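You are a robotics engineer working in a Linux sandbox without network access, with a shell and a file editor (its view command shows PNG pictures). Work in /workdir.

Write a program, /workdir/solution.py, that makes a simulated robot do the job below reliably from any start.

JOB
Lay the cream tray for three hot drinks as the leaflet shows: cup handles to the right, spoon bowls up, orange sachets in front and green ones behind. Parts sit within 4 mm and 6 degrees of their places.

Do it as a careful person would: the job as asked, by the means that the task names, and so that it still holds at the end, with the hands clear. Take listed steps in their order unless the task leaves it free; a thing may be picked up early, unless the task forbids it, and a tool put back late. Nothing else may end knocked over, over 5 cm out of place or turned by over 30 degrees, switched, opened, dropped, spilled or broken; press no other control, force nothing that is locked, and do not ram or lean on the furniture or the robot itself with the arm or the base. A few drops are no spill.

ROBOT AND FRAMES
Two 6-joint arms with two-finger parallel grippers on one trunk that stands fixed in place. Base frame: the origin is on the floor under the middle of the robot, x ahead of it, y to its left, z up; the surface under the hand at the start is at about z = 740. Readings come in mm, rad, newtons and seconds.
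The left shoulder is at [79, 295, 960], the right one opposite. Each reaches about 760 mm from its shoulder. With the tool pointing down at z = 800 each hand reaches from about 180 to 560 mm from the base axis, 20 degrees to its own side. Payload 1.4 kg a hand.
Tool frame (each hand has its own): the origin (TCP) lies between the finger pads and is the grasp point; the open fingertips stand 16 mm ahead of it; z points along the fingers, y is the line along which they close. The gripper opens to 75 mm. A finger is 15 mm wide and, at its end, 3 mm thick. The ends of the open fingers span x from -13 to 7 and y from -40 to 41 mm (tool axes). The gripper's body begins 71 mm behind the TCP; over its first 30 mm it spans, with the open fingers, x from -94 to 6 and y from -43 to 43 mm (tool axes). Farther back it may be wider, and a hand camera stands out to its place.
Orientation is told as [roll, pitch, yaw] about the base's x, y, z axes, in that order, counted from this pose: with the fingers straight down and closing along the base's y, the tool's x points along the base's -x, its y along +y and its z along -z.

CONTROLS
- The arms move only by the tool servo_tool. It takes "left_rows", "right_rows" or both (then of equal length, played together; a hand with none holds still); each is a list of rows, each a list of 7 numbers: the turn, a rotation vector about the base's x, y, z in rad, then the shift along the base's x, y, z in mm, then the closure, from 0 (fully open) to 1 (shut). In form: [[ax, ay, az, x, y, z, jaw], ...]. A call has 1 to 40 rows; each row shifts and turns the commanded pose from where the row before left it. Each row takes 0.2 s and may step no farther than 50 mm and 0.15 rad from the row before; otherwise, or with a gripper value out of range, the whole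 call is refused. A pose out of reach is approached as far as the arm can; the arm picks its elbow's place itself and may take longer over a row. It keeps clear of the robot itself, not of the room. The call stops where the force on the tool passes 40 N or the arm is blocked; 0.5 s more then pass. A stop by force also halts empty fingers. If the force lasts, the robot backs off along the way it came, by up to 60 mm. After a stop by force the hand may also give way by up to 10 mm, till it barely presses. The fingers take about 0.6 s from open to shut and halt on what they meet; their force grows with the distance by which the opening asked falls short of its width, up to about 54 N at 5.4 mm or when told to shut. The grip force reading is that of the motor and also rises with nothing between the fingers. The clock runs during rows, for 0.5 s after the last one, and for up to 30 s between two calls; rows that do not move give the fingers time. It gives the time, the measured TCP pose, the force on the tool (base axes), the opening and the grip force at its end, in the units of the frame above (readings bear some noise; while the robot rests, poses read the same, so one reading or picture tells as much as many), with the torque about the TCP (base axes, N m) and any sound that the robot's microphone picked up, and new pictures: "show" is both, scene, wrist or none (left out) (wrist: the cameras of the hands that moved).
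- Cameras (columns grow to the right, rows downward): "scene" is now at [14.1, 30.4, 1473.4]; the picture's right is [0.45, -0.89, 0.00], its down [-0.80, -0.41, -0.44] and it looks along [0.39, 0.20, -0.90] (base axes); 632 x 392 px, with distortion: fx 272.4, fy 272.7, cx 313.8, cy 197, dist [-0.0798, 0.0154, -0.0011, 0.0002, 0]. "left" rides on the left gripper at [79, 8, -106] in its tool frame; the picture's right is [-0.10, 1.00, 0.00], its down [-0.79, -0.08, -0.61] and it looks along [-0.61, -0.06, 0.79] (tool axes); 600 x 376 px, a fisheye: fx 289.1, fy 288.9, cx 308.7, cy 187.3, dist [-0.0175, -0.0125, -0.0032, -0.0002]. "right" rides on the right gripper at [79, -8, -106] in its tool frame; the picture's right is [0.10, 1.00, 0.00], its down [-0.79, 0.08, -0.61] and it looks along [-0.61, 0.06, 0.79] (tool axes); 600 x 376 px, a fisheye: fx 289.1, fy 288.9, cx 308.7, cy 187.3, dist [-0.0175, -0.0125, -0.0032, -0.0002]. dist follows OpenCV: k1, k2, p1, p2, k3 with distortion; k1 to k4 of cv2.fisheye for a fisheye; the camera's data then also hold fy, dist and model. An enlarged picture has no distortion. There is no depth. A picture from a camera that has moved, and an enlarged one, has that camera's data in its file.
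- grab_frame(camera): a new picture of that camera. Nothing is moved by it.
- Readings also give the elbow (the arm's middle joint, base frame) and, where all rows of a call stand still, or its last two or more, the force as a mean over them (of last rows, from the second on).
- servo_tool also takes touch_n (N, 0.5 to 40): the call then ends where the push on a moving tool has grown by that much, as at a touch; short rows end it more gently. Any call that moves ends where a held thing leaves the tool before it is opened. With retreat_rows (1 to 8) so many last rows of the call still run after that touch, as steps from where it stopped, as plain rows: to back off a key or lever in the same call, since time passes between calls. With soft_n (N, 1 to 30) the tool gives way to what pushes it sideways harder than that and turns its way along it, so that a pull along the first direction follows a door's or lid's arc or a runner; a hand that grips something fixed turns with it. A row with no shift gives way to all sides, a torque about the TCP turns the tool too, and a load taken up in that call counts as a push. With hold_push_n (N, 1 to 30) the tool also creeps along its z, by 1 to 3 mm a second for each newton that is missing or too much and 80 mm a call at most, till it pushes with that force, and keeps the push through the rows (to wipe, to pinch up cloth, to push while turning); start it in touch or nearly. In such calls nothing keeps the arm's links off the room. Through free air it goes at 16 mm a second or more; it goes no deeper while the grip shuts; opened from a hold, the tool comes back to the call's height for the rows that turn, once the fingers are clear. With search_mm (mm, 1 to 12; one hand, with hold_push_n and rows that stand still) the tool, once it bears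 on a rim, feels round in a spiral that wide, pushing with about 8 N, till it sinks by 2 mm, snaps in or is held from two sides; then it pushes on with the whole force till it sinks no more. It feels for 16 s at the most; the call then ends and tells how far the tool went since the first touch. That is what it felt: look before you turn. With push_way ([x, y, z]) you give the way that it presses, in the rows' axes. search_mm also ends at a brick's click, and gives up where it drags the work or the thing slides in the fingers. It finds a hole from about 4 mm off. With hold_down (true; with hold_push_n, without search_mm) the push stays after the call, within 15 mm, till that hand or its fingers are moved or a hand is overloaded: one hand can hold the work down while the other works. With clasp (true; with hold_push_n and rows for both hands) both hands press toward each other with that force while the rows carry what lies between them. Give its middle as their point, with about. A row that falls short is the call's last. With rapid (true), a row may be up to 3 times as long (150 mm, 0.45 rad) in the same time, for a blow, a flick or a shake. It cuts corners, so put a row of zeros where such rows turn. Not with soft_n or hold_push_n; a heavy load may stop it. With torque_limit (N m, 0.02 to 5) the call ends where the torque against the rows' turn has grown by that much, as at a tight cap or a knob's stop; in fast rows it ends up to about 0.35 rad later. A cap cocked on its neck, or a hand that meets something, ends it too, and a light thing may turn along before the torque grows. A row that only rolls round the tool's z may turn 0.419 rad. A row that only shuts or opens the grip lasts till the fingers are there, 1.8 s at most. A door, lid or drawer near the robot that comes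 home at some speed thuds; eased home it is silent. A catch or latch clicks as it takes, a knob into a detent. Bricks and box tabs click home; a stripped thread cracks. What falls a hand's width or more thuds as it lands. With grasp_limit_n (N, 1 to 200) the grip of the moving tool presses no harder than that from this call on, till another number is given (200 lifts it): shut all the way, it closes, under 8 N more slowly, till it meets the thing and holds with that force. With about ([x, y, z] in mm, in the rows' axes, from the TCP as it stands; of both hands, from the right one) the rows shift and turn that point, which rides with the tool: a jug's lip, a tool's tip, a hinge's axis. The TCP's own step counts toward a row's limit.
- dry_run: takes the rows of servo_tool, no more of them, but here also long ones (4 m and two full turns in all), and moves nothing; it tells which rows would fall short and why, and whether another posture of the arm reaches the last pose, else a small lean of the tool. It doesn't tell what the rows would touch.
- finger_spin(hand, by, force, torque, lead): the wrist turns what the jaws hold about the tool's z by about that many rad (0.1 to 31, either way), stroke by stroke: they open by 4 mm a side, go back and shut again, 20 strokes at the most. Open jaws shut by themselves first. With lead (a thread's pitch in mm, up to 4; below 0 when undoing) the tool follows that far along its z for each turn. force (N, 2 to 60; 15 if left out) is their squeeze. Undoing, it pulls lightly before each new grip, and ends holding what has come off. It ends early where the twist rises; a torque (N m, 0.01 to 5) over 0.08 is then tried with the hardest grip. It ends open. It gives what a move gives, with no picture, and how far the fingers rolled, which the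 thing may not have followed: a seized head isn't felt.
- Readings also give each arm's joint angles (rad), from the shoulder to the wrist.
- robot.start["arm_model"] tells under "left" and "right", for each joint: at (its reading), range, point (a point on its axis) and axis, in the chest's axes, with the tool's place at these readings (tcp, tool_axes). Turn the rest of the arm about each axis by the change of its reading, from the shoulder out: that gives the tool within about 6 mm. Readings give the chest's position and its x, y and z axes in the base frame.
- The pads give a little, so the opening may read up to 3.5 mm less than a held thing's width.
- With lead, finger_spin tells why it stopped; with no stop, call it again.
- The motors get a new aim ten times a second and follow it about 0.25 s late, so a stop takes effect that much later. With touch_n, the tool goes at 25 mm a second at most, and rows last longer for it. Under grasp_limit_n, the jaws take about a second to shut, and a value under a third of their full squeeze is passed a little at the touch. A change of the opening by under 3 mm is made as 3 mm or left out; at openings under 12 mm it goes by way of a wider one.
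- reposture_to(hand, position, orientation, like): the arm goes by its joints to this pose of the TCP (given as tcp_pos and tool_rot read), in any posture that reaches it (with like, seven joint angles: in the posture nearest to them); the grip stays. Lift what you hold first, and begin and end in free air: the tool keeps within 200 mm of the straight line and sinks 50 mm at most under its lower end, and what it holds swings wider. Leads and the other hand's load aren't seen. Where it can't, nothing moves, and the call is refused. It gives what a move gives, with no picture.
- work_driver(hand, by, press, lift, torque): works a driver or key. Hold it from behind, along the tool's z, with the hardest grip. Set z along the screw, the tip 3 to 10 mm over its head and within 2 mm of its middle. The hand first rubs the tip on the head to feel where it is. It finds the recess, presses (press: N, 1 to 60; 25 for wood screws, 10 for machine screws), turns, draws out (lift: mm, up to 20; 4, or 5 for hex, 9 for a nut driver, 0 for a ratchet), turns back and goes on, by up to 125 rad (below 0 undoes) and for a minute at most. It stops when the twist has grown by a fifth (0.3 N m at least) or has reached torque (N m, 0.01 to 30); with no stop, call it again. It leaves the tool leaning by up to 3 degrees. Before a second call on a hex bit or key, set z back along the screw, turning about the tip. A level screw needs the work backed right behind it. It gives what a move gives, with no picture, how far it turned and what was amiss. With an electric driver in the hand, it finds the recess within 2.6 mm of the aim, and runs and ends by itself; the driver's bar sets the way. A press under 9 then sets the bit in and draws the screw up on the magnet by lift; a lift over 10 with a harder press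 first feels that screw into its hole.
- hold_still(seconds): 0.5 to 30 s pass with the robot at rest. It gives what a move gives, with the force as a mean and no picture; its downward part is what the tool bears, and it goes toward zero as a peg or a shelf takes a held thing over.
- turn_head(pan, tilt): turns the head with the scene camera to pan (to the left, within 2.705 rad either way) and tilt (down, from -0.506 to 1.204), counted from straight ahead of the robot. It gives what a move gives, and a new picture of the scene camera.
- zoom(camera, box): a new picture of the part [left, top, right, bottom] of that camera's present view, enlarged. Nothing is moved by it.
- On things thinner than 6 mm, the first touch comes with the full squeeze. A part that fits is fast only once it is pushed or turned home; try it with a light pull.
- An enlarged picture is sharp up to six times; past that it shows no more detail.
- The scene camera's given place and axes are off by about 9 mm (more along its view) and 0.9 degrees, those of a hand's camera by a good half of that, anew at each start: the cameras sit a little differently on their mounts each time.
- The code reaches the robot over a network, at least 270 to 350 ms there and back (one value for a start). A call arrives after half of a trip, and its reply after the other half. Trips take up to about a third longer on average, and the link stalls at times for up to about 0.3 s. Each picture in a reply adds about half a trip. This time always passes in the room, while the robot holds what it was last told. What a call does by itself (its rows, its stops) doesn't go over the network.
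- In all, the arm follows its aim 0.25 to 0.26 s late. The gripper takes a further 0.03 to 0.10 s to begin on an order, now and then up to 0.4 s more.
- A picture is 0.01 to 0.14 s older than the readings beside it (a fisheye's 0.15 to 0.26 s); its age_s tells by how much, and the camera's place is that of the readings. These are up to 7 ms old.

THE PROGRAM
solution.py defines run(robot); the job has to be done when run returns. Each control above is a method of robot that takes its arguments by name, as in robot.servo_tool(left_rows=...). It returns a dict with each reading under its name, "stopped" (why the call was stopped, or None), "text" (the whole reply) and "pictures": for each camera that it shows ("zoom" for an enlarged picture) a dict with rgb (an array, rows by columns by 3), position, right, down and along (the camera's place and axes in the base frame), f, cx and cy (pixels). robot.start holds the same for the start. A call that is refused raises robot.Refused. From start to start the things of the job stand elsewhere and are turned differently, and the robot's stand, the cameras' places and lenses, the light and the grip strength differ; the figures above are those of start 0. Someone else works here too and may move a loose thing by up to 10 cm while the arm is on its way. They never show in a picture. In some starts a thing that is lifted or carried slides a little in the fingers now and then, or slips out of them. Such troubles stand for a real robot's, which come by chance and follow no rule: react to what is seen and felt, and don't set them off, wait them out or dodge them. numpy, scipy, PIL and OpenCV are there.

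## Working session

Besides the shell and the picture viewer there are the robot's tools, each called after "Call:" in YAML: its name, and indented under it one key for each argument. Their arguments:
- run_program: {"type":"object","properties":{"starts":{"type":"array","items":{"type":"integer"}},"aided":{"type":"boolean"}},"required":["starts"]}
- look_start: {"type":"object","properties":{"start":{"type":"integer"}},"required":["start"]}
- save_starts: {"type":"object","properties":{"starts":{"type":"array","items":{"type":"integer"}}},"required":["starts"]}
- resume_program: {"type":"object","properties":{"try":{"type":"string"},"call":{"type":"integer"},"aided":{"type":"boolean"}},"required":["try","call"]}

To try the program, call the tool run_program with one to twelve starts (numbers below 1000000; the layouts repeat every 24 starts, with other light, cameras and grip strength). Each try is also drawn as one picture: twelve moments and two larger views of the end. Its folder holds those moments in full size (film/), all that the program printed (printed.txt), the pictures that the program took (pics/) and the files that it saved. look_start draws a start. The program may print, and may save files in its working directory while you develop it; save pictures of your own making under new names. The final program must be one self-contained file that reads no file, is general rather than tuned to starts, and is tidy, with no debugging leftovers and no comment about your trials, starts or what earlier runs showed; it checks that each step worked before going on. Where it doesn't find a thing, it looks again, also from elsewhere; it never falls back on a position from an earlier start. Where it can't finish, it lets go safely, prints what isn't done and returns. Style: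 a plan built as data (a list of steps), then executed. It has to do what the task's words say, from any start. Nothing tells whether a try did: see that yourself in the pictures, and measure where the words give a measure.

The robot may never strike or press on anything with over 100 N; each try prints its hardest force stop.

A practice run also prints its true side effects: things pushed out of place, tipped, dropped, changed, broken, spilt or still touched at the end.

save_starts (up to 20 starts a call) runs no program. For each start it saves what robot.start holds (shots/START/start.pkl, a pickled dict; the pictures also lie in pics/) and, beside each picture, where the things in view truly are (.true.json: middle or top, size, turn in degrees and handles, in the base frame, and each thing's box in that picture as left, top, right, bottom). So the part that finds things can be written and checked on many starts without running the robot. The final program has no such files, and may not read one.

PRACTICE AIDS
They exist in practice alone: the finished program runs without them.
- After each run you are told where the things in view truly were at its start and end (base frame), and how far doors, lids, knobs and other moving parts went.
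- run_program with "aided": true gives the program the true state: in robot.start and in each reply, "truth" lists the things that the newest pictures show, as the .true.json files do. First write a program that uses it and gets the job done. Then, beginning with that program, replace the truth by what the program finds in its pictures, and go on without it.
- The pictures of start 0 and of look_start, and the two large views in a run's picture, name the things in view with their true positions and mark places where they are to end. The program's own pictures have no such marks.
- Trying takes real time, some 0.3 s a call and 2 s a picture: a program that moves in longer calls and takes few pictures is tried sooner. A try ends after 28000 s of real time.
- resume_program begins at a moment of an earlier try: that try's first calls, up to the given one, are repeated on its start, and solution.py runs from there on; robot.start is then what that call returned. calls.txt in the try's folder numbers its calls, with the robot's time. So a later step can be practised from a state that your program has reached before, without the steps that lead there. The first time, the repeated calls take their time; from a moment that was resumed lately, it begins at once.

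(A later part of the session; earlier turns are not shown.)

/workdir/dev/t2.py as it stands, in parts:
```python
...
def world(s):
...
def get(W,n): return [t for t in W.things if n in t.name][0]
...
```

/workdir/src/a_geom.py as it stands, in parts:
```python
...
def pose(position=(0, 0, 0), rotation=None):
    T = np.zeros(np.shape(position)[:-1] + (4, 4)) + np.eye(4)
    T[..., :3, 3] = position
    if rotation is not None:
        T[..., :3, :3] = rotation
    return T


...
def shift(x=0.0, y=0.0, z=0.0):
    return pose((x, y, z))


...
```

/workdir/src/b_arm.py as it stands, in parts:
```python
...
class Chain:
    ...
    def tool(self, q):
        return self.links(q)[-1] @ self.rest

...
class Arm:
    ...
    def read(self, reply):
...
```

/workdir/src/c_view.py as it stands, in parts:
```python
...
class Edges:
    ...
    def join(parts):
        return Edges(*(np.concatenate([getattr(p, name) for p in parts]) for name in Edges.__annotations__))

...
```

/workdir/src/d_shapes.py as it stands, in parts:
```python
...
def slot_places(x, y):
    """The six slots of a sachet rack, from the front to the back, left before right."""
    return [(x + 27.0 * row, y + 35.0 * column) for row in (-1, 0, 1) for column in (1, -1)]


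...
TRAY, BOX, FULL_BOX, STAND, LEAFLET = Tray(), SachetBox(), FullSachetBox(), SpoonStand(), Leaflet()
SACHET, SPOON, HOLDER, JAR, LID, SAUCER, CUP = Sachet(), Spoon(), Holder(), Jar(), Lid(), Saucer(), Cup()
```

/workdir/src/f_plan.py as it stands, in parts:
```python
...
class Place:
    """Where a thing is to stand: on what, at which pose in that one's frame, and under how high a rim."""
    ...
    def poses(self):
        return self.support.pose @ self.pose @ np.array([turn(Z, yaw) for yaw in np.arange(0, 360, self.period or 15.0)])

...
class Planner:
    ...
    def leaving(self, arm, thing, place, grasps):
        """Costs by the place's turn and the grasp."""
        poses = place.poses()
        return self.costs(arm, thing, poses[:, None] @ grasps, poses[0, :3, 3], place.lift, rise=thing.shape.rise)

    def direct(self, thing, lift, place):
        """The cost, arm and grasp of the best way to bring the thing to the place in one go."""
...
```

```bash
cd /workdir; cat src/g_skills.py src/h_run.py; cat dev/tail.py dev/r_a.py dev/build.sh dev/t2.py dev/t4.py dev/t5.py dev/ed.py
```

```text
# ------------------------------------------------------------------ taking and leaving things

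VIEWPOINTS = (((0, 0), 0, 0), ((0, 0), 10, -60), ((0, -40), 0, 60), ((0, 60), 25, 30), ((20, -60), 25, -20), ((0, 0), 35, 60))


class Hands:
    """The skills. Each checks its own outcome and raises Trouble if that is not as planned."""

    def __init__(self, world):
        self.world, self.planner = world, Planner(world)

    def travel(self, arm, q, margin=ROOMY):
        arm.swing(self.planner.way(arm, q, margin))

    def park(self, arm):
        if norm(arm.q - PARKED[arm.name]) > 0.2:
            self.travel(arm, PARKED[arm.name])

    def calibrate(self, arm):
        """Look at the tray from several postures, to learn where the hand truly is."""
        looks = 0
        for (x, y), lean, roll in VIEWPOINTS:
            point = apply(self.world.tray.pose, (x, y + 45 * (arm.side - 1), 0))
            heading = np.arctan2(point[1] - 300 * arm.side, point[0] - 60) / DEG
            tool = turn(Z, heading) @ turn(Y, -lean) @ turn(Z, roll) @ DOWN
            camera = tool @ arm.mount
            sight = camera[:3, :3] @ [0, -np.sin(15 * DEG), np.cos(15 * DEG)]
            tools = np.array([pose(point - distance * sight - camera[:3, 3] + up * Z) @ tool
                              for distance in (300, 340, 380) for up in (0, 40)])
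            clear = self.planner.room([]).clearance(moved_spheres(tools, padded_hand(arm, arm.width) + [0, 0, 0, 25]))
            tools = tools[np.isfinite(strain(arm.angles(tools))) & (clear >= ROOMY)]
            if len(tools):
                self.travel(arm, arm.angles(tools[0]), ROOMY + 25 * (looks < 2))
                view = self.world.hand_view(arm)
                self.world.look_at_fingers(view)
                if not self.world.look(arm, view=view):
                    self.world.balance(view)
                    looks += 1
        self.park(arm)
        if looks < 2:
            raise Trouble(f"the {arm.name} hand does not see the tray")

    def watch(self, arm, things=(), near=None, both=False):
        """Look with the hand's camera, or with the head's too; what stands near a point helps to place the hand."""
        world = self.world
        near = things[0].middle if near is None else near
        others = [t for t in world.things if t not in (*things, arm.held, world.tray) and t.shape is not LEAFLET]
        helpers = sorted((t for t in others if norm(t.middle - near) < 170), key=lambda t: norm(t.middle - near))[:5]
        missed = world.look(arm, things, helpers, [world.zoom(near, 165)] if both else [])
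        if missed:
            raise Trouble(f"the {missed[0].name} is not where it should be")

    def approach(self, arm, thing, grasp):
        """Bring the open fingers round the thing, looking on the way."""
        shape = thing.shape

        def target(distance):
            return backed_off(shape, thing.pose @ grasp, distance)
        arm.open_to(shape.gap)
        self.travel(arm, arm.angles(target(shape.depth + HOVER)))
        self.watch(arm, [thing])
        arm.step(target(shape.depth + 14))
        self.watch(arm, [thing])
        note("  approach", arm.miss(target(shape.depth + 14)))
        arm.creep(target, shape.depth + 14, shape.depth + 3, 6)
        arm.settle(target(shape.depth + 3), within=1.5)
        arm.creep(target, shape.depth + 3, 0, 7)
        self.watch(arm, [thing])
        arm.settle(target(0), within=0.9)
        note("  at", arm.miss(target(0)), arm.force)

    def take(self, arm, thing, grasp):
        """Shut the fingers; they turn and centre the thing between them."""
        arm.squeeze(thing.shape.squeeze)
        note("  width", arm.width)
        if not max(thing.shape.width - 4.5, 0.4) < arm.width < thing.shape.width + 4:
            raise Trouble(f"the {arm.name} hand did not get the {thing.name}")
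        slip = difference(inverse(arm.tool) @ thing.pose @ grasp, np.eye(4)) * [1, 0, 1, 0, 1, 0]
        arm.held = thing
        arm.grip = arm.first_grip = nudged(np.eye(4), slip) @ inverse(grasp)
        arm.update()

    def pick(self, arm, thing, grasp, lift):
        self.approach(arm, thing, grasp)
        self.take(arm, thing, grasp)
        start, foot = arm.tool, thing.pose[:3, 3]
        for low, high, stride in ((0, 25, 9), (25, lift, 25)):
            arm.creep(lambda height: lifted(thing.shape, start, foot, height), low, high, stride, arm.grip[:3, 3])
        self.watch(arm, near=thing.middle)

    def put(self, arm, place):
        thing = arm.held
        costs = self.planner.leaving(arm, thing, place, inverse(arm.grip)[None])[:, 0]
        note("  put cost", costs.min())
        if not np.isfinite(costs.min()):
            raise Trouble(f"the {thing.name} cannot be put down with this grip")

        def target(height):
            seat = place.poses()[costs.argmin()]
            return lifted(thing.shape, seat @ inverse(arm.grip), seat[:3, 3], height)

        def miss(height):
            return arm.miss(target(height), arm.grip[:3, 3])

        def watch(height, both):
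            self.watch(arm, near=thing.middle, both=both)
            note("  lower", height, miss(height), arm.force)
        self.travel(arm, arm.angles(target(place.lift)))
        watch(place.lift, True)
        high, low = place.rim + 16, place.rim + 7
        for _ in range(3):
            arm.step(target(high + 4))
            arm.step(target(high))
            arm.creep(target, high, low, 5, arm.grip[:3, 3])
            watch(low, True)
            if norm(miss(low)[3:]) > 2.0:
                arm.step(target(low))
            arm.creep(target, low, place.rim + 2.5, 3, arm.grip[:3, 3])
            arm.settle(target(place.rim + 2.5), arm.grip[:3, 3])
            note("  at rim", miss(place.rim + 2.5))
            arm.creep(target, place.rim + 2.5, min(2.5, place.rim - 3), 6, arm.grip[:3, 3], (0.4, 0.4, 0))
            arm.creep(target, min(2.5, place.rim - 3), -2.0, 3, arm.grip[:3, 3], (0.4, 0.4, 0))
            watch(0, False)
            if miss(0)[2] > -2.2:
                break
            arm.creep(target, 0, high, 12, arm.grip[:3, 3])
        else:
            raise Trouble(f"the {thing.name} does not go down into its place")
        self.release(arm)
        self.watch(arm, [thing], both=True)
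        note("  placed", place.error(thing))
        place.seat(thing)

    def release(self, arm):
        thing, start = arm.held, raised(arm.tool, arm.held.shape.rise)
        arm.open_to(thing.shape.gap, thing.shape.rise)
        arm.held = None
        thing.covariance = spread((1.5, 1.5, 1.5, 2, 2, 2))
        arm.creep(lambda distance: backed_off(thing.shape, start, distance), 0, thing.shape.depth + HOVER, 9)


# ------------------------------------------------------------------ the job

@dataclass(eq=False)
class Step:
    """Bring a thing of this name to a pose in the frame of its support."""
    name: str
    support: str
    pose: np.ndarray
    rim: float
    lift: float = 35.0
    period: float = 0.0


def make_plan():
    def on_tray(xy):
        return shift(*xy, TRAY.FLOOR)
    slots, drinks = slot_places(*TRAY.RACK), ("blue", "green", "red")
    rows = ("orange", "orange", "purple", "purple", "green", "green")
    return [*(Step(rows[i] + " sachet", "tray", on_tray(slots[i]), 33.4, 92, 360) for i in (4, 2, 0, 5, 3, 1)),
            Step("holder", "tray", on_tray(TRAY.HOLDER_RING), 6.2, period=120),
            *(Step("spoon", "holder", tube @ shift(z=HOLDER.FLOOR), 54, 82, 180) for tube in HOLDER.TUBES),
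            *(Step(colour + " jar", "tray", on_tray(ring), 6.1) for colour, ring in TRAY.JAR_RINGS.items()),
            *(Step(colour + " lid", colour + " jar", shift(z=JAR.HEIGHT - LID.SEAT), LID.SEAT) for colour in TRAY.JAR_RINGS),
            *(Step(colour + " saucer", "tray", on_tray(TRAY.SAUCER_RINGS[colour]), 2.1) for colour in drinks),
            *(Step(colour + " cup", "tray", on_tray(TRAY.SAUCER_RINGS[colour]) @ shift(z=SAUCER.WELL) @ turn(Z, -90), 2.7, 40, 360)
              for colour in drinks[::-1])]


INVENTORY = [("box", FULL_BOX, WHITE), ("stand", STAND, ANY),
             *((f"{colour} {kind}", shape, COLOURS[colour]) for kind, shape in (("cup", CUP), ("saucer", SAUCER))
               for colour in ("red", "green", "blue")),
             ("holder", HOLDER, BLACK),
             *((f"{colour} {kind}", shape, COLOURS[colour]) for kind, shape in (("jar", JAR), ("lid", LID))
               for colour in ("yellow", "white"))]


class Job:
    def __init__(self, robot):
        self.arms = [Arm(robot, "left"), Arm(robot, "right")]
        self.world = World(robot, self.arms)
        self.hands, self.done = Hands(self.world), {}

    def named(self, name):
        return [thing for thing in self.world.things if thing.name == name]

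    def survey(self):
        world = self.world
        for arm in self.arms:
            arm.swing([PARKED[arm.name]])
        world.find_tray()
        views = world.overview()
        for name, shape, colour in INVENTORY:
            thing = Thing(name, shape, colour)
            if not world.search(thing, views):
                raise Trouble(f"the {name} is not in view")
            if shape is FULL_BOX:
                world.find_sachets(thing)
            if shape is STAND:
                world.find_spoons(thing)
        behind = world.tray.pose[:2, 3] + [[120, -100], [300, 100]]
        world.search(Thing("leaflet", LEAFLET), [world.zoom(apply(world.tray.pose, [250, 0, 110]), 400)], behind)
        for arm in self.arms:
            self.hands.calibrate(arm)

    def place(self, step):
        return Place(self.named(step.support)[0], step.pose, step.rim, step.lift, step.period)

    def stations(self, thing):
        """Free places at which a thing can be put down on its way, to be taken anew."""
        world, tray = self.world, self.world.tray
        if thing.shape is SACHET:
            places = [Place(support, shift(x, y, floor), 33.6, 92, 360) for support, centre, floor in
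                      ((tray, TRAY.RACK, TRAY.FLOOR), (self.named("box")[0], (0, 0), BOX.FLOOR)) for x, y in slot_places(*centre)]
        elif thing.shape is CUP:
            places = [Place(saucer, shift(z=SAUCER.WELL), 2.7, 35, 45) for saucer in world.things if saucer.shape is SAUCER]
        else:
            places = [Place(tray, shift(*ring, TRAY.FLOOR), 2.1) for ring in TRAY.SAUCER_RINGS.values()]
        return [place for place in places if all(norm(other.pose[:3, 3] - place.poses()[0][:3, 3]) > 15
                                                 for other in world.things if other.shape.tips and other is not place.support)]

    def carry_out(self, step):
        hands, place = self.hands, self.place(step)
        things = [thing for thing in self.named(step.name) if thing not in self.done.values()]
        thing = min(things, key=lambda t: place.error(t)[0])
        for attempt in range(4):
            lift = {SACHET: 92, SPOON: 57}.get(thing.shape, 35)
            cost, arm, grasp, goal = hands.planner.route(thing, lift, place, self.stations(thing))
            if not np.isfinite(cost):
                raise Trouble(f"there is no way to bring the {thing.name} to its place")
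            hands.pick(arm, thing, grasp, lift)
            hands.put(arm, goal)
            hands.park(arm)
            if goal is place:
                self.done[step] = thing
                return


import pickle, time, traceback
np.set_printoptions(precision=1, suppress=True, linewidth=200, floatmode="fixed")
REC = []
def note(*words):
    if words[0] == "look":
        _, arm, fit, things, n = words
        f = lambda v: " ".join("%.1f" % x for x in v)
        print(f"L{len(REC)+1:03d}{'!'*(n-1)} cam[{f(fit.x[:6])}]", *[f"{t.name[0]}{t.name.split()[-1][:3]} {fit.support(t):.2f}/{fit.seen(t):.0f} [{f(d)}]" for t, d in zip(things, fit.x[6:].reshape(-1, 6))],
              *[f"tray {fit.support(t):.2f}/{fit.seen(t):.0f}" for t in fit.tally if t.name == "tray"])
    elif words[0] not in ("sighting", "purple", "green", "orange"):
        print(*[round(w, 2) if isinstance(w, float) else w for w in words])
def record(world, view, extra, loose, poses):
    old = [t.pose for t in loose]
    for t, T in zip(loose, poses): t.pose = T
    ims = []
    for v in [view, *extra]:
        im = np.ascontiguousarray((255 * (v.rgb[..., ::-1] / 255) ** .75).astype(np.uint8))
        im = cv2.resize(im, None, fx=1.5, fy=1.5, interpolation=cv2.INTER_CUBIC)
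        for t in [*loose, world.tray]:
            e = world.outline(v, t)
            if len(e) == 0: continue
            uv, n = edge_pixels(v, e.moved(t.pose)); gap, st = find_edges(v, uv, n, e.kind, 1.5)
            for u, g, k in zip(uv, gap, st):
                cv2.circle(im, tuple(np.round(((u + .5) * 1.5 - .5) * 16).astype(int)), 16, (255, 0, 255) if abs(g) < 1 and k > .02 else (0, 255, 255), -1, cv2.LINE_AA, 4)
        ims.append(im)
    for t, T in zip(loose, old): t.pose = T
    REC.append(0)
    for k, im in enumerate(ims): cv2.imwrite(f"look{len(REC):03d}{'abcd'[k]}.jpg", im, [cv2.IMWRITE_JPEG_QUALITY, 88])
def dump(job, name):
    W = job.world
    pickle.dump(dict(things=[(t.name, type(t.shape).__name__, t.colour, t.pose, t.covariance) for t in W.things], scene=W.scene.pose, whites={(k.name if k else None): v for k, v in W.whites.items()},
                     arms=[(a.errors, a.covariance, a.q) for a in W.arms]), open(name + ".pkl", "wb"))

def run(robot):
    job = Job(robot); job.survey(); dump(job, "survey")
    for a in job.arms: print(a.name, a.errors[:18], np.sqrt(np.diag(a.covariance))[:18])
    for step in make_plan():
        if not any(w in step.name for w in ONLY): continue
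        print("=====", step.name, round(time.process_time()))
        try:
            job.carry_out(step)
        except Exception:
            traceback.print_exc(file=__import__("sys").stdout); break
    dump(job, "end")
#!/bin/bash
# build.sh runfile 'python prelude'
cd /workdir; (cat src/*.py dev/tail.py; echo "$2"; cat dev/$1) > solution.py; python3 -m py_compile solution.py && python3 -m pyflakes solution.py 2>/dev/null | grep -v redefinition | head
exec(open('/workdir/dev/lib.py').read())
def world(s):
    F=FakeScene(s);W=World(F,[Arm(F,'left'),Arm(F,'right')]);things,cam=pickle.load(open(f'/workdir/dev/cache/w{s}.pkl','rb'))
    W.scene=View(F.L['scene'],cam);SH={type(x).__name__:x for x in (TRAY,BOX,FULL_BOX,STAND,LEAFLET,SACHET,SPOON,HOLDER,JAR,LID,SAUCER,CUP)}
    for n,sh,c,T in things: t=Thing(n,SH[sh],c);t.put(T);W.things.append(t)
    W.tray=W.things[0];W.balance(W.scene);tr=F.truth[0];W.TT=W.tray.pose@inverse(upright(*tr['centre'][:2],749,tr['yaw']+90))
    if os.environ.get('TRUE'):
        M=inverse(W.TT)
        for t in W.things: t.pose=M@t.pose
    return W
def load(path,s=0):
    D=pickle.load(open(glob.glob(f'/workdir/runs/{path}')[0],'rb'));F=FakeScene(s);W=World(F,[Arm(F,'left'),Arm(F,'right')]);W.scene=View(F.L['scene'],D['scene'])
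    SH={type(x).__name__:x for x in (TRAY,BOX,FULL_BOX,STAND,LEAFLET,SACHET,SPOON,HOLDER,JAR,LID,SAUCER,CUP)}
    W.things=[Thing(n,SH[sh],c,T,C) for n,sh,c,T,C in D['things']];W.tray=W.things[0]
    for a,(e,C,q) in zip(W.arms,D['arms']): a.errors,a.covariance,a.q=e,C,q;a.reading=a.chain.tool(q);a.update()
    return W
def get(W,n): return [t for t in W.things if n in t.name][0]
def true_pose(W,n,sh):
    x=[x for x in W.robot.truth if n in x['name']][0];return W.TT@upright(*x['centre'],x['yaw']+(90 if sh is HOLDER else 0))@shift(*-sh.middle-(12*X if sh is CUP else 0))
if __name__=='__main__':
    ims=[]
    W=world(4);t=get(W,'box');v=W.close_up(t);ims.append(draw(W,v,[t],1.4,crop=(t.middle,250)));ims.append(draw(W,v,[x for x in W.things if 'sachet' in x.name],1.4,crop=(t.middle,250)))
    t=get(W,'stand');v=W.close_up(t);ims.append(draw(W,v,[t]+[x for x in W.things if 'spoon' in x.name],1.5,crop=(t.middle+[0,0,30],250)))
    W=world(11);t=get(W,'red saucer');t.pose=true_pose(W,'red saucer',SAUCER);v=W.close_up(t);ims.append(draw(W,v,[t],1.7,crop=(t.middle,250)))
    t=get(W,'holder');t.pose=true_pose(W,'holder',HOLDER);v=W.close_up(t);ims.append(draw(W,v,[t],2,crop=(t.middle,250)))
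    W=world(17);t=get(W,'holder');v=W.close_up(t);ims.append(draw(W,v,[t],2,crop=(t.middle,250)))
    grid(ims,3)
exec(open('/workdir/dev/t2.py').read().split("if __name__")[0])
def steps(W):
    T=W.tray;g=lambda n:get(W,n);out=[];box=g('box')
    S=[t for t in W.things if t.shape is SACHET];slots=slot_places(*TRAY.RACK)
    return S,slots
def desc(thing,G):
    T=thing.pose@G;return f'l{np.degrees(np.arccos(-T[2,2])):.0f}'
if __name__=='__main__':
  for s in map(int,sys.argv[1:]):
    W=world(s);P=Planner(W);T=W.tray;g=lambda n:get(W,n);out=[];t0=time.time();box=g('box')
    def free(pl): return all(norm(t.pose[:3,3]-pl.poses()[0][:3,3])>15 for t in W.things if t.shape.tips)
    def do(t,lift,pl,st=()):
        o=t.name.replace(' ','')[:1]+t.name.split()[-1][:3]+':'
        for k in range(2):
            c,arm,G,p=P.route(t,lift,pl,[x for x in st if free(x)])
            if not np.isfinite(c): o+='FAIL';t.pose=pl.poses()[0];break
            o+=f'{arm.name[0]}{desc(t,G)}/{c:.0f}';cs=P.leaving(arm,t,p,G[None])[:,0];t.pose=p.poses()[cs.argmin()];lift=p.lift
            if p is pl: break
            o+='>'
        out.append(o)
    S=[t for t in W.things if t.shape is SACHET];slots=[Place(T,shift(x,y,TRAY.FLOOR),33.4,92,360) for x,y in slot_places(*TRAY.RACK)];bs=[Place(box,shift(x,y,4),33.8,92,360) for x,y in slot_places(0,0)]
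    for k in map(int,os.environ.get('O','420531')):
        c=('orange','purple','green')[k//2];t=max([t for t in S if c in t.name],key=lambda t:t.pose[1,3]);S.remove(t);do(t,92,slots[k],slots+bs)
    rings=[Place(T,shift(*xy,TRAY.FLOOR),2.1) for xy in TRAY.SAUCER_RINGS.values()]
    h=g('holder');do(h,35,Place(T,shift(*TRAY.HOLDER_RING,TRAY.FLOOR),6.2,35,120),rings)
    for t,tube in zip([t for t in W.things if t.shape is SPOON],HOLDER.TUBES):
        if os.environ.get('NOSP'): t.pose=h.pose@tube@shift(z=3);continue
        pl=Place(h,tube@shift(z=3),54,82,180);c,arm,G=P.direct(t,57,pl);c2,a2,G2=P.handover(t,57,pl)
        out.append(f'sp:{c:.0f}|{c2:.0f}'+(f'{desc(t,G2)}z{(G2@[0,0,6.5,1])[2]:.0f}' if a2 else 'FAIL'));t.pose=pl.poses()[0]
    for c in ('white','yellow'): do(g(c+' jar'),35,Place(T,shift(*TRAY.JAR_RINGS[c],TRAY.FLOOR),6.1),rings)
    for c in ('white','yellow'): do(g(c+' lid'),35,Place(g(c+' jar'),shift(z=JAR.HEIGHT-LID.SEAT),6.7),rings)
    for c,r in zip(('blue','green','red'),rings[::-1]): do(g(c+' saucer'),35,r)
    for c in ('red','green','blue'):
        t=g(c+' cup');st=[Place(Thing('',TRAY,pose=np.eye(4)),upright(*x.pose[:3,3]),0,35,45) for x in W.things if x.shape is CUP]+[Place(x,shift(z=4.7),2.7,35,45) for x in W.things if x.shape is SAUCER and c not in x.name]
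        do(t,35,Place(T,shift(*TRAY.SAUCER_RINGS[c],TRAY.FLOOR+4.7)@turn(Z,-90),2.7,40,360),st)
    print(s,round(time.time()-t0),' '.join(out),flush=True)
exec(open('/workdir/dev/t2.py').read().split("if __name__")[0])
from collections import Counter
def why(W,arm,thing,tools,lift,floor=MAT,top=4,foot=None):
    flat=tools.reshape(-1,4,4);shape=thing.shape
    foot=thing.pose[:3,3] if foot is None else foot;poses=np.array([flat,lifted(shape,flat,foot,lift),backed_off(shape,flat,shape.depth+HOVER)]);q=arm.angles(poses)
    slack=np.minimum(q-LIMITS[:,0],LIMITS[:,1]-q);ok=(slack>0).all((0,2));C=Counter()
    for i in np.flatnonzero(~ok):
        p,j=np.unravel_index(slack[:,i].argmin(),(3,6));C[f'j{j}{"lo" if q[p,i,j]<LIMITS[j,0] else "hi"}@{p}']+=1
    print(arm.name,thing.name,'reachable',ok.sum(),'of',len(flat),dict(C))
    if not ok.any(): return
    res=[];shut,wide=padded_hand(arm,shape.width),padded_hand(arm,shape.gap)
    sol=[('trunk',TRUNK),('plate',ROBOT_PLATE)]+[(f'{t.name}{k}',s) for t in W.things if t is not thing for k,s in enumerate(t.solids)]
    idx=np.flatnonzero(ok);P=poses[:,idx]
    sets=[('wide0',moved_spheres(P[0],wide),wide),('shut1',moved_spheres(P[1],shut),shut),('wide2',moved_spheres(P[2],wide),wide),('arm',padded_arm(arm,P[0]),None),('arm1',padded_arm(arm,P[1]),None)]
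    best=np.full(len(idx),99.);lab=['']*len(idx)
    for nm,S,loc in sets:
        for sn,s in sol+[('floor',None)]:
            g=(S[...,2]-floor if s is None else s.distance(S[...,:3]))-S[...,3]
            for k in np.flatnonzero(g.min(1)<best): best[k]=g[k].min();lab[k]=f'{nm} {sn} {np.round(loc[g[k].argmin()]) if loc is not None else g[k].argmin()}'
    for k in np.argsort(-best)[:top]:
        T=flat[idx[k]];print('   %.1f %s | z-axis %s tcp %s q %s'%(best[k],lab[k],T[:3,2],np.round(T[:3,3]),q[0,idx[k]]))
if __name__=='__main__':
    W=world(0);T=W.tray;L,R=W.arms;g=lambda n:get(W,n)
    for t in W.things: print(t.name,np.round(t.pose[:3,3]),round(yaw_of(t.pose)),round(tilt_of(t.pose)))
    rings=[Place(T,shift(*xy,TRAY.FLOOR),2.1) for xy in TRAY.SAUCER_RINGS.values()]
    g('red saucer').pose=rings[0].poses()[0]
    t=g('green saucer');why(W,L,t,t.pose@SAUCER.grasps,35,740);why(W,L,t,rings[1].poses()[0]@SAUCER.grasps,35)
    t=g('blue saucer');why(W,L,t,t.pose@SAUCER.grasps,35,740);why(W,L,t,rings[2].poses()[0]@SAUCER.grasps,35)
    t=g('holder');why(W,L,t,t.pose@HOLDER.grasps,35,740);why(W,L,t,T.pose@shift(*TRAY.HOLDER_RING,TRAY.FLOOR)@HOLDER.grasps,35)
def sub(p,*pairs):
    p='/workdir/'+p;s=open(p).read()
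    for a,b in pairs:
        assert s.count(a)==1,(p,a,s.count(a));s=s.replace(a,b)
    open(p,'w').write(s)
def cut(p,a,b,new):
    p='/workdir/'+p;s=open(p).read();i=s.index(a);j=s.index(b,i) if b else len(s);open(p,'w').write(s[:i]+new+s[j:])
```

```bash
cd /workdir; cat dev/lib.py | head -40; (TRUE=1 NOSP=1 O=452301 python3 dev/t4.py 0 1 2 3 4 5 6 7 8 9 10 11 > /tmp/a.txt &  TRUE=1 NOSP=1 O=452301 python3 dev/t4.py 12 13 14 15 16 17 18 19 20 21 22 23 > /tmp/b.txt; wait); cat /tmp/a.txt /tmp/b.txt
```

```text
import pickle,glob,os,sys,time
os.environ.setdefault('OMP_NUM_THREADS','1');os.environ.setdefault('OPENBLAS_NUM_THREADS','1')
for f in sorted(glob.glob('/workdir/src/*.py')): exec(compile(open(f).read(),f,'exec'))
exec(open('/workdir/dev/fake.py').read())
np.set_printoptions(precision=2,suppress=True,linewidth=170)
def draw(W,view,things,s=1.0,gamma=.7,crop=None):
    im=cv2.resize((255*(view.rgb[...,::-1]/255)**gamma).astype(np.uint8),None,fx=s,fy=s,interpolation=cv2.INTER_CUBIC)
    for t in things:
        e=W.outline(view,t)
        if len(e)==0: continue
        uv,n=edge_pixels(view,e.moved(t.pose));gap,st=find_edges(view,uv,n,e.kind,1.5)
        for u,g,k in zip(uv,gap,st): cv2.circle(im,tuple(np.round(((u+.5)*s-.5)*16).astype(int)),16,(255,0,255) if abs(g)<1 and k>.02 else (0,255,255),-1,cv2.LINE_AA,4)
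    if crop is not None:
        c=(view.pixels(crop[0])*s).astype(int);r=crop[1];im=np.pad(im,((r,r),(r,r),(0,0)));c=np.clip(c,0,[im.shape[1]-2*r,im.shape[0]-2*r]);im=im[c[1]:c[1]+2*r,c[0]:c[0]+2*r]
    return im
def grid(ims,cols,out='/workdir/m.png'):
    H=max(i.shape[0] for i in ims);W=max(i.shape[1] for i in ims)
    M=np.zeros((H*((len(ims)+cols-1)//cols),W*cols,3),np.uint8)
    for k,i in enumerate(ims): M[k//cols*H:k//cols*H+i.shape[0],k%cols*W:k%cols*W+i.shape[1]]=i
    cv2.imwrite(out,M)
0 5 gsac:ll20/2 gsac:ll40/6 psac:ll30/8 psac:ll30/3 osac:ll20/3 osac:ll40/7 hhol:ll67/8 wjar:ll1/0 yjar:rl39/3 wlid:ll1/0 ylid:ll10/0 bsau:ll55/6 gsau:ll55/7 rsau:ll44/9 rcup:ll4/0 gcup:ll5/0 bcup:ll5/0
1 11 gsac:ll40/7 gsac:rl10/15>ll40/7 psac:ll60/18>ll0/1 psac:rl10/13>ll40/8 osac:ll50/9 osac:rl20/14>ll40/7 hhol:ll52/4 wjar:ll20/1 yjar:rl30/2 wlid:ll20/1 ylid:ll30/1 bsau:ll56/6 gsau:ll55/6 rsau:ll56/9 rcup:ll6/0 gcup:ll6/0 bcup:ll5/0
2 7 gsac:ll20/3 gsac:ll40/8 psac:ll40/9 psac:ll40/5 osac:ll30/4 osac:rl10/7>ll20/3 hhol:ll30/1 wjar:ll6/0 yjar:rl30/1 wlid:ll10/0 ylid:ll10/0 bsau:ll55/7 gsau:ll55/7 rsau:FAIL rcup:ll6/0 gcup:ll6/0 bcup:ll5/0
3 9 gsac:ll20/3 gsac:ll40/8 psac:ll40/9 psac:ll40/5 osac:ll30/4 osac:rl10/7>ll20/3 hhol:ll50/5 wjar:ll0/0 yjar:rl30/1 wlid:ll0/0 ylid:ll10/0 bsau:ll55/6 gsau:ll55/6 rsau:FAIL rcup:ll5/0 gcup:ll6/0 bcup:ll5/0
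4 13 gsac:ll50/9 gsac:rl10/17>ll50/9 psac:FAIL psac:rl10/15>ll50/10 osac:rl20/13>ll50/8 osac:rl20/16>ll50/8 hhol:ll58/6 wjar:ll20/1 yjar:rl30/2 wlid:ll20/1 ylid:ll30/1 bsau:ll56/6 gsau:ll54/7 rsau:ll55/8 rcup:ll5/0 gcup:ll21/1 bcup:ll11/0
5 5 gsac:ll20/2 gsac:ll40/6 psac:ll30/8 psac:ll30/4 osac:ll30/3 osac:ll50/8 hhol:ll42/3 wjar:ll0/0 yjar:rl40/3 wlid:ll0/0 ylid:ll0/0 bsau:ll55/6 gsau:ll45/5 rsau:ll58/13 rcup:ll6/0 gcup:ll6/0 bcup:ll5/0
6 9 gsac:ll30/5 gsac:rl40/11>ll0/0 psac:ll50/10 psac:ll50/9 osac:ll40/6 osac:rl40/8 hhol:ll40/4 wjar:ll0/0 yjar:rl20/1 wlid:ll0/0 ylid:ll20/1 bsau:ll55/6 gsau:ll55/6 rsau:FAIL rcup:ll6/0 gcup:ll6/0 bcup:ll5/0
7 5 gsac:ll10/1 gsac:ll30/4 psac:ll20/6 psac:ll20/2 osac:ll10/2 osac:ll30/5 hhol:ll52/4 wjar:ll0/0 yjar:ll22/2 wlid:ll10/0 ylid:ll10/0 bsau:ll55/7 gsau:ll54/6 rsau:ll50/8 rcup:ll5/0 gcup:ll5/0 bcup:ll5/0
8 9 gsac:ll40/5 gsac:rl40/10>ll0/0 psac:ll50/10 psac:rl40/8 osac:ll40/6 osac:rl30/6 hhol:ll42/3 wjar:ll0/0 yjar:rl10/1 wlid:ll10/0 ylid:rl20/1 bsau:ll56/6 gsau:ll55/6 rsau:ll58/13 rcup:ll6/0 gcup:rl12/3 bcup:ll6/0
9 8 gsac:ll20/3 gsac:ll40/8 psac:ll40/9 psac:ll40/5 osac:ll30/4 osac:rl10/7>ll20/3 hhol:ll42/4 wjar:ll0/0 yjar:rl30/1 wlid:ll0/0 ylid:ll9/0 bsau:ll55/6 gsau:ll55/6 rsau:FAIL rcup:ll6/0 gcup:ll6/0 bcup:ll5/0
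10 13 gsac:ll50/9 gsac:rl10/17>ll50/9 psac:FAIL psac:rl10/15>ll50/10 osac:rl20/13>ll50/8 osac:rl20/16>ll50/8 hhol:ll53/5 wjar:ll20/1 yjar:rl29/2 wlid:ll20/1 ylid:ll30/1 bsau:ll56/6 gsau:ll54/6 rsau:ll41/6 rcup:ll6/0 gcup:ll21/1 bcup:ll11/0
11 8 gsac:ll30/5 gsac:rl40/11>ll0/0 psac:ll50/10 psac:ll50/9 osac:ll40/6 osac:rl40/7 hhol:ll36/2 wjar:ll0/0 yjar:rl3/1 wlid:ll10/0 ylid:ll20/1 bsau:ll55/6 gsau:ll54/7 rsau:FAIL rcup:ll6/0 gcup:ll6/0 bcup:ll5/0
12 13 gsac:ll50/9 gsac:rl10/17>ll50/9 psac:FAIL psac:rl10/15>ll50/10 osac:rl20/13>ll50/8 osac:rl20/16>ll50/8 hhol:ll59/6 wjar:ll14/1 yjar:rl30/2 wlid:ll20/1 ylid:ll30/1 bsau:ll55/7 gsau:ll54/7 rsau:ll55/9 rcup:ll5/0 gcup:ll21/1 bcup:ll11/0
13 14 gsac:ll60/10 gsac:FAIL psac:rl10/23>ll60/11 psac:FAIL osac:rl0/17>ll60/12 osac:FAIL hhol:ll20/1 wjar:ll19/4 yjar:rl30/1 wlid:ll30/1 ylid:rl29/1 bsau:ll55/6 gsau:ll55/7 rsau:ll55/8 rcup:ll12/2 gcup:rl11/1 bcup:rl4/0
14 19 gsac:ll50/9 gsac:rl10/18>ll50/10 psac:rl10/23>ll50/10 psac:rl10/16>ll50/11 osac:rl20/14>ll50/9 osac:rl20/16>ll50/9 hhol:ll48/4 wjar:ll15/3 yjar:rl30/1 wlid:ll30/1 ylid:rl30/1 bsau:ll55/6 gsau:ll54/6 rsau:ll55/9 rcup:ll6/0 gcup:rl11/1 bcup:rl5/0
15 5 gsac:ll20/2 gsac:ll40/6 psac:ll30/7 psac:ll30/4 osac:ll20/3 osac:ll40/7 hhol:ll53/7 wjar:ll6/1 yjar:rl39/3 wlid:ll0/0 ylid:ll0/0 bsau:ll55/6 gsau:ll55/6 rsau:ll56/12 rcup:ll5/0 gcup:ll5/0 bcup:ll5/0
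16 7 gsac:ll30/3 gsac:ll50/9 psac:ll40/9 psac:ll40/6 osac:ll30/5 osac:rl10/7>ll30/3 hhol:ll40/3 wjar:ll20/1 yjar:rl40/4 wlid:ll10/0 ylid:ll10/0 bsau:ll55/7 gsau:ll55/6 rsau:FAIL rcup:ll6/0 gcup:ll6/0 bcup:ll4/0
17 5 gsac:ll20/2 gsac:ll40/6 psac:ll30/7 psac:ll30/4 osac:ll20/3 osac:ll40/7 hhol:ll40/3 wjar:ll0/0 yjar:rl39/3 wlid:ll0/0 ylid:ll0/0 bsau:ll55/7 gsau:ll40/4 rsau:ll56/12 rcup:ll5/0 gcup:ll5/0 bcup:ll4/0
18 9 gsac:ll40/7 gsac:rl40/10>ll10/0 psac:rl0/15>ll40/7 psac:rl40/8 osac:ll50/8 osac:rl30/4 hhol:ll29/1 wjar:ll10/1 yjar:rl10/0 wlid:ll10/1 ylid:rl10/0 bsau:ll55/6 gsau:ll55/6 rsau:ll52/10 rcup:ll6/0 gcup:rl11/2 bcup:rl5/0
19 9 gsac:ll30/7 gsac:rl20/16>ll40/5 psac:ll60/24>ll30/6 psac:ll50/9 osac:ll40/8 osac:rl40/21>ll50/8 hhol:ll60/6 wjar:ll10/0 yjar:rl40/3 wlid:ll10/0 ylid:ll20/1 bsau:ll55/7 gsau:ll55/6 rsau:ll55/10 rcup:ll6/0 gcup:ll6/0 bcup:ll5/0
20 8 gsac:ll30/5 gsac:rl40/11>ll0/0 psac:ll50/10 psac:ll50/9 osac:ll40/6 osac:rl40/7 hhol:ll38/2 wjar:ll1/0 yjar:rl20/1 wlid:ll0/0 ylid:ll20/1 bsau:ll55/6 gsau:ll41/4 rsau:FAIL rcup:ll6/0 gcup:ll6/0 bcup:ll5/0
21 5 gsac:ll20/2 gsac:ll40/6 psac:ll30/8 psac:ll30/4 osac:ll20/3 osac:ll40/7 hhol:ll70/9 wjar:ll30/2 yjar:rl50/7 wlid:ll10/0 ylid:ll1/0 bsau:ll55/7 gsau:ll55/6 rsau:ll56/12 rcup:ll4/0 gcup:ll5/0 bcup:ll4/0
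22 20 gsac:ll50/10 gsac:rl10/19>ll50/11 psac:rl10/23>ll50/10 psac:rl0/17>ll50/12 osac:rl20/14>ll50/9 osac:rl20/16>ll50/10 hhol:ll37/3 wjar:ll40/5 yjar:rl40/6 wlid:ll29/1 ylid:rl30/1 bsau:ll56/6 gsau:ll55/7 rsau:ll41/6 rcup:ll6/1 gcup:rl11/1 bcup:rl4/0
23 11 gsac:ll40/8 gsac:rl20/15>ll40/6 psac:ll60/19>ll0/1 psac:ll50/10 osac:ll50/10 osac:rl30/17>ll50/9 hhol:ll30/2 wjar:ll20/1 yjar:rl40/3 wlid:ll10/1 ylid:ll20/1 bsau:ll55/6 gsau:ll55/7 rsau:ll55/8 rcup:ll5/0 gcup:ll6/0 bcup:ll5/0
```

View /workdir/runs/016_start2/film.png

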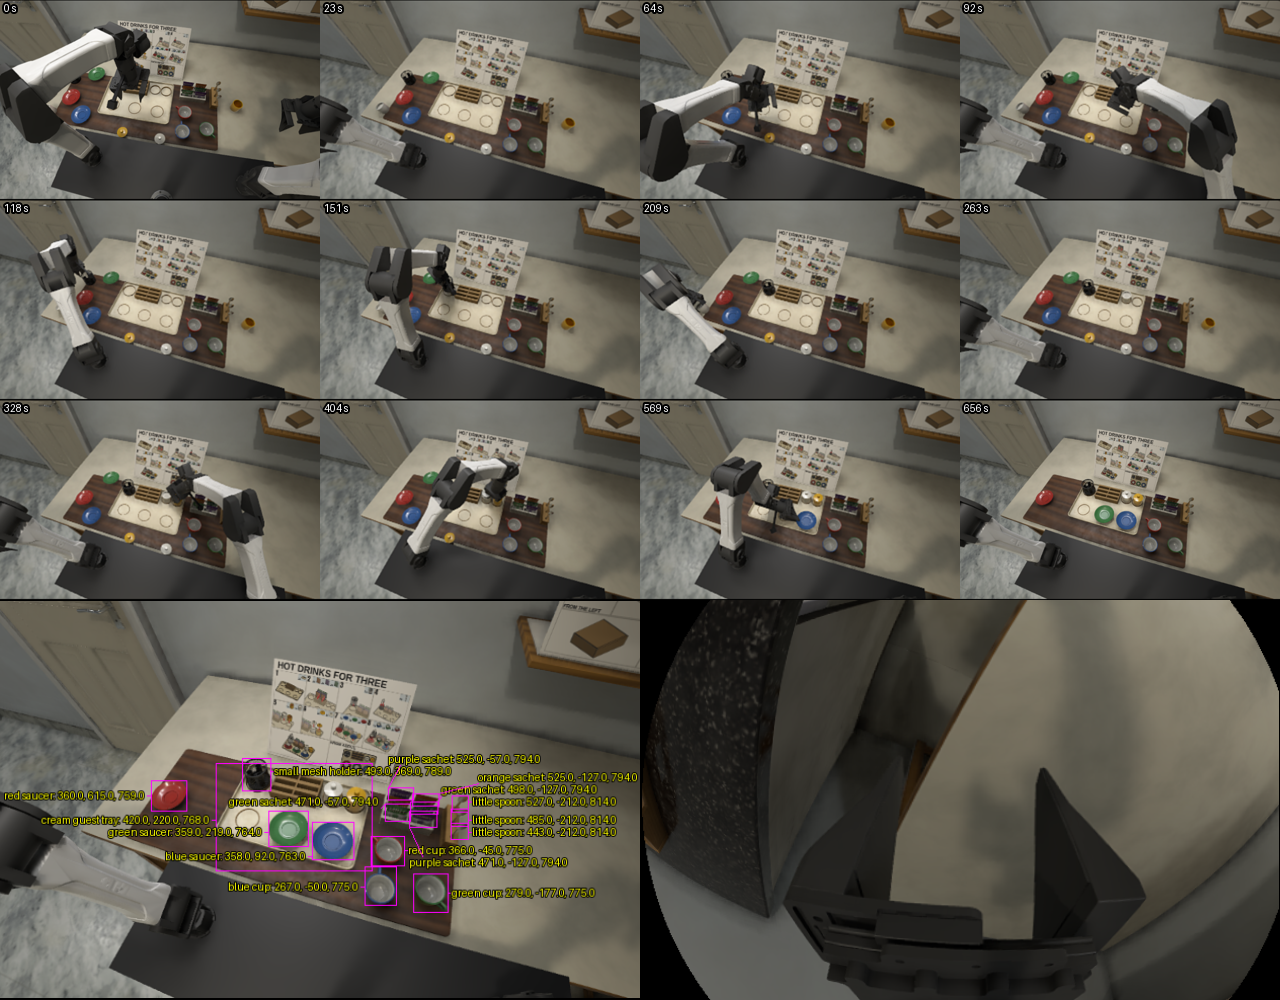

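```bash
cd /workdir; cat > dev/t7.py <<'E'
exec(open('/workdir/dev/t2.py').read().split("if __name__")[0])
from itertools import permutations
for s in map(int,sys.argv[1:]):
    W=world(s);P=Planner(W);T=W.tray;g=lambda n:get(W,n);L=W.arms[0]
    S=[t for t in W.things if t.shape is SACHET]
    for t,xy in zip(S,slot_places(*TRAY.RACK)): t.pose=T.pose@shift(*xy,TRAY.FLOOR)
    h=g('holder');h.pose=T.pose@shift(*TRAY.HOLDER_RING,TRAY.FLOOR)
    for t,tube in zip([t for t in W.things if t.shape is SPOON],HOLDER.TUBES): t.pose=h.pose@tube@shift(z=3)
    for c in ('white','yellow'):
        g(c+' jar').pose=T.pose@shift(*TRAY.JAR_RINGS[c],TRAY.FLOOR);g(c+' lid').pose=g(c+' jar').pose@shift(z=44)
    old={c:g(c+' saucer').pose for c in ('red','green','blue')};out=[]
    for order in permutations(old):
        o=''
        for c in old: g(c+' saucer').pose=old[c]
        for c in order:
            t=g(c+' saucer');pl=Place(T,shift(*TRAY.SAUCER_RINGS[c],TRAY.FLOOR),2.1)
            cost,arm,G=P.direct(t,35,pl)
            if np.isfinite(cost):
                cs=P.leaving(arm,t,pl,G[None])[:,0];tool=pl.poses()[cs.argmin()]@G;o+=f'{c[0]}{cost:.0f}@{np.degrees(np.arctan2(-tool[1,2],-tool[0,2])):.0f} '
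            else: o+=c[0]+'XX '
            t.pose=pl.poses()[0]
        out.append(o)
    print(s,np.round(T.pose[:2,3]),'| '.join(out),flush=True)
E
(TRUE=1 python3 dev/t7.py 0 1 2 3 4 5 6 7 8 9 10 11 > /tmp/a.txt &  TRUE=1 python3 dev/t7.py 12 13 14 15 16 17 18 19 20 21 22 23 > /tmp/b.txt; wait); cat /tmp/a.txt /tmp/b.txt
```

```text
0 [420. 270.] r4@-105 g8@-120 bXX | r4@-105 b6@105 gXX | g7@105 r9@135 bXX | g7@105 bXX r9@135 | b6@105 r4@-105 gXX | b6@105 g7@105 r9@135 
1 [466. 186.] r7@-105 g7@-120 b10@150 | r7@-105 b6@120 g8@-150 | g6@105 r9@-150 b10@150 | g6@105 b10@150 r9@-150 | b6@120 r7@-105 g8@-150 | b6@120 g6@105 r9@-150 
2 [420. 220.] r8@-105 g8@-120 bXX | r8@-105 b7@105 gXX | g7@105 rXX bXX | g7@105 bXX rXX | b7@105 r7@-105 gXX | b7@105 g7@105 rXX 
3 [420. 220.] r4@-105 g8@-120 bXX | r4@-105 b6@105 gXX | g6@105 rXX bXX | g6@105 bXX rXX | b6@105 r4@-105 gXX | b6@105 g6@105 rXX 
4 [470. 170.] r6@-105 g7@-135 b10@150 | r6@-105 b6@120 g9@-150 | g7@105 r8@-150 b10@150 | g7@105 b10@150 r8@-150 | b6@120 r6@-105 g9@-150 | b6@120 g7@105 r8@-150 
5 [416. 235.] r7@-106 g7@-120 bXX | r7@-106 b6@104 gXX | g5@104 r13@133 bXX | g5@104 bXX r13@133 | b6@104 r7@-106 gXX | b6@104 g5@104 r13@133 
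6 [420. 170.] r5@-105 gXX bXX | r5@-105 b6@105 gXX | g6@105 rXX bXX | g6@105 b16@106 rXX | b6@105 r5@-105 gXX | b6@105 g6@105 rXX 
7 [416. 301.] r5@-106 g6@-106 bXX | r5@-106 b7@104 gXX | g6@104 r8@134 bXX | g6@104 bXX r8@148 | b7@104 r5@-106 gXX | b7@104 g6@104 r8@148 
8 [412. 152.] r7@-105 gXX bXX | r7@-105 b6@105 gXX | g6@105 r13@89 bXX | g6@105 bXX r13@89 | b6@105 r7@-105 gXX | b6@105 g6@105 r13@89 
9 [420. 220.] r4@-105 g8@-120 bXX | r4@-105 b6@105 gXX | g6@105 rXX bXX | g6@105 bXX rXX | b6@105 r4@-105 gXX | b6@105 g6@105 rXX 
10 [470. 170.] r4@-105 g6@-135 b10@150 | r4@-105 b6@120 g8@-150 | g6@105 r6@-150 b10@150 | g6@105 b10@150 r6@-150 | b6@120 r4@-105 g8@-150 | b6@120 g6@105 r6@-150 
11 [420. 170.] r7@-105 g11@-120 bXX | r7@-105 b6@105 gXX | g7@105 rXX bXX | g7@105 b16@106 rXX | b6@105 r7@-105 gXX | b6@105 g7@105 rXX 
12 [470. 170.] r7@-105 g7@-135 b10@150 | r7@-105 b7@105 g9@-150 | g7@105 r9@-150 b10@150 | g7@105 b10@150 r9@-150 | b7@105 r7@-105 g9@-150 | b7@105 g7@105 r9@-150 
13 [470. 120.] r6@-105 g7@-135 b8@150 | r6@-105 b6@105 g9@-150 | g7@120 r8@-150 b8@150 | g7@120 b8@150 r8@-150 | b6@105 r6@-105 g9@-150 | b6@105 g7@120 r8@-150 
14 [470. 141.] r7@-105 g6@-135 b9@150 | r7@-105 b6@105 g8@-150 | g6@120 r9@-150 b9@150 | g6@120 b9@150 r9@-150 | b6@105 r7@-105 g8@-150 | b6@105 g6@120 r9@-150 
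15 [420. 270.] r7@-105 g7@-120 bXX | r7@-105 b6@105 gXX | g6@105 r12@135 bXX | g6@105 bXX r12@135 | b6@105 r7@-105 gXX | b6@105 g6@105 r12@135 
16 [418. 208.] r7@-105 g9@-120 bXX | r7@-105 b7@105 gXX | g7@105 rXX bXX | g7@105 bXX rXX | b7@105 r7@-105 gXX | b7@105 g6@105 rXX 
17 [420. 270.] r7@-105 g6@-120 bXX | r7@-105 b7@105 gXX | g4@105 r12@135 bXX | g4@105 bXX r12@135 | b7@105 r7@-105 gXX | b7@105 g4@105 r12@135 
18 [420. 120.] r4@-105 gXX b18@105 | r4@-105 b6@105 gXX | g6@105 r10@89 b18@105 | g6@105 b13@106 r10@89 | b6@105 r4@-105 gXX | b6@105 g6@105 r10@89 
19 [468. 241.] r7@-104 g8@-118 b11@151 | r7@-104 b7@121 g9@-149 | g7@106 r10@-149 b11@151 | g7@106 b11@151 r10@-149 | b7@121 r7@-104 g9@-149 | b7@121 g6@106 r10@-149 
20 [420. 170.] r6@-105 g12@-120 bXX | r6@-105 b6@105 gXX | g4@105 rXX bXX | g4@105 b16@106 rXX | b6@105 r6@-105 gXX | b6@105 g4@105 rXX 
21 [420. 270.] r8@-105 g6@-120 bXX | r8@-105 b7@105 gXX | g6@105 r12@135 bXX | g6@105 bXX r12@135 | b7@105 r8@-105 gXX | b7@105 g6@105 r12@135 
22 [470. 133.] r4@-105 g7@-135 b9@150 | r4@-105 b6@105 g9@-150 | g7@-135 r6@-150 b9@150 | g7@-135 b9@150 r6@-150 | b6@120 r4@-105 g9@-150 | b6@120 g7@120 r6@-150 
23 [470. 220.] r6@-105 g7@-120 b10@150 | r6@-105 b6@120 g9@-150 | g7@135 r8@150 b10@150 | g7@135 b10@150 r8@150 | b6@120 r6@-105 g9@-150 | b6@120 g7@135 r8@150 
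```

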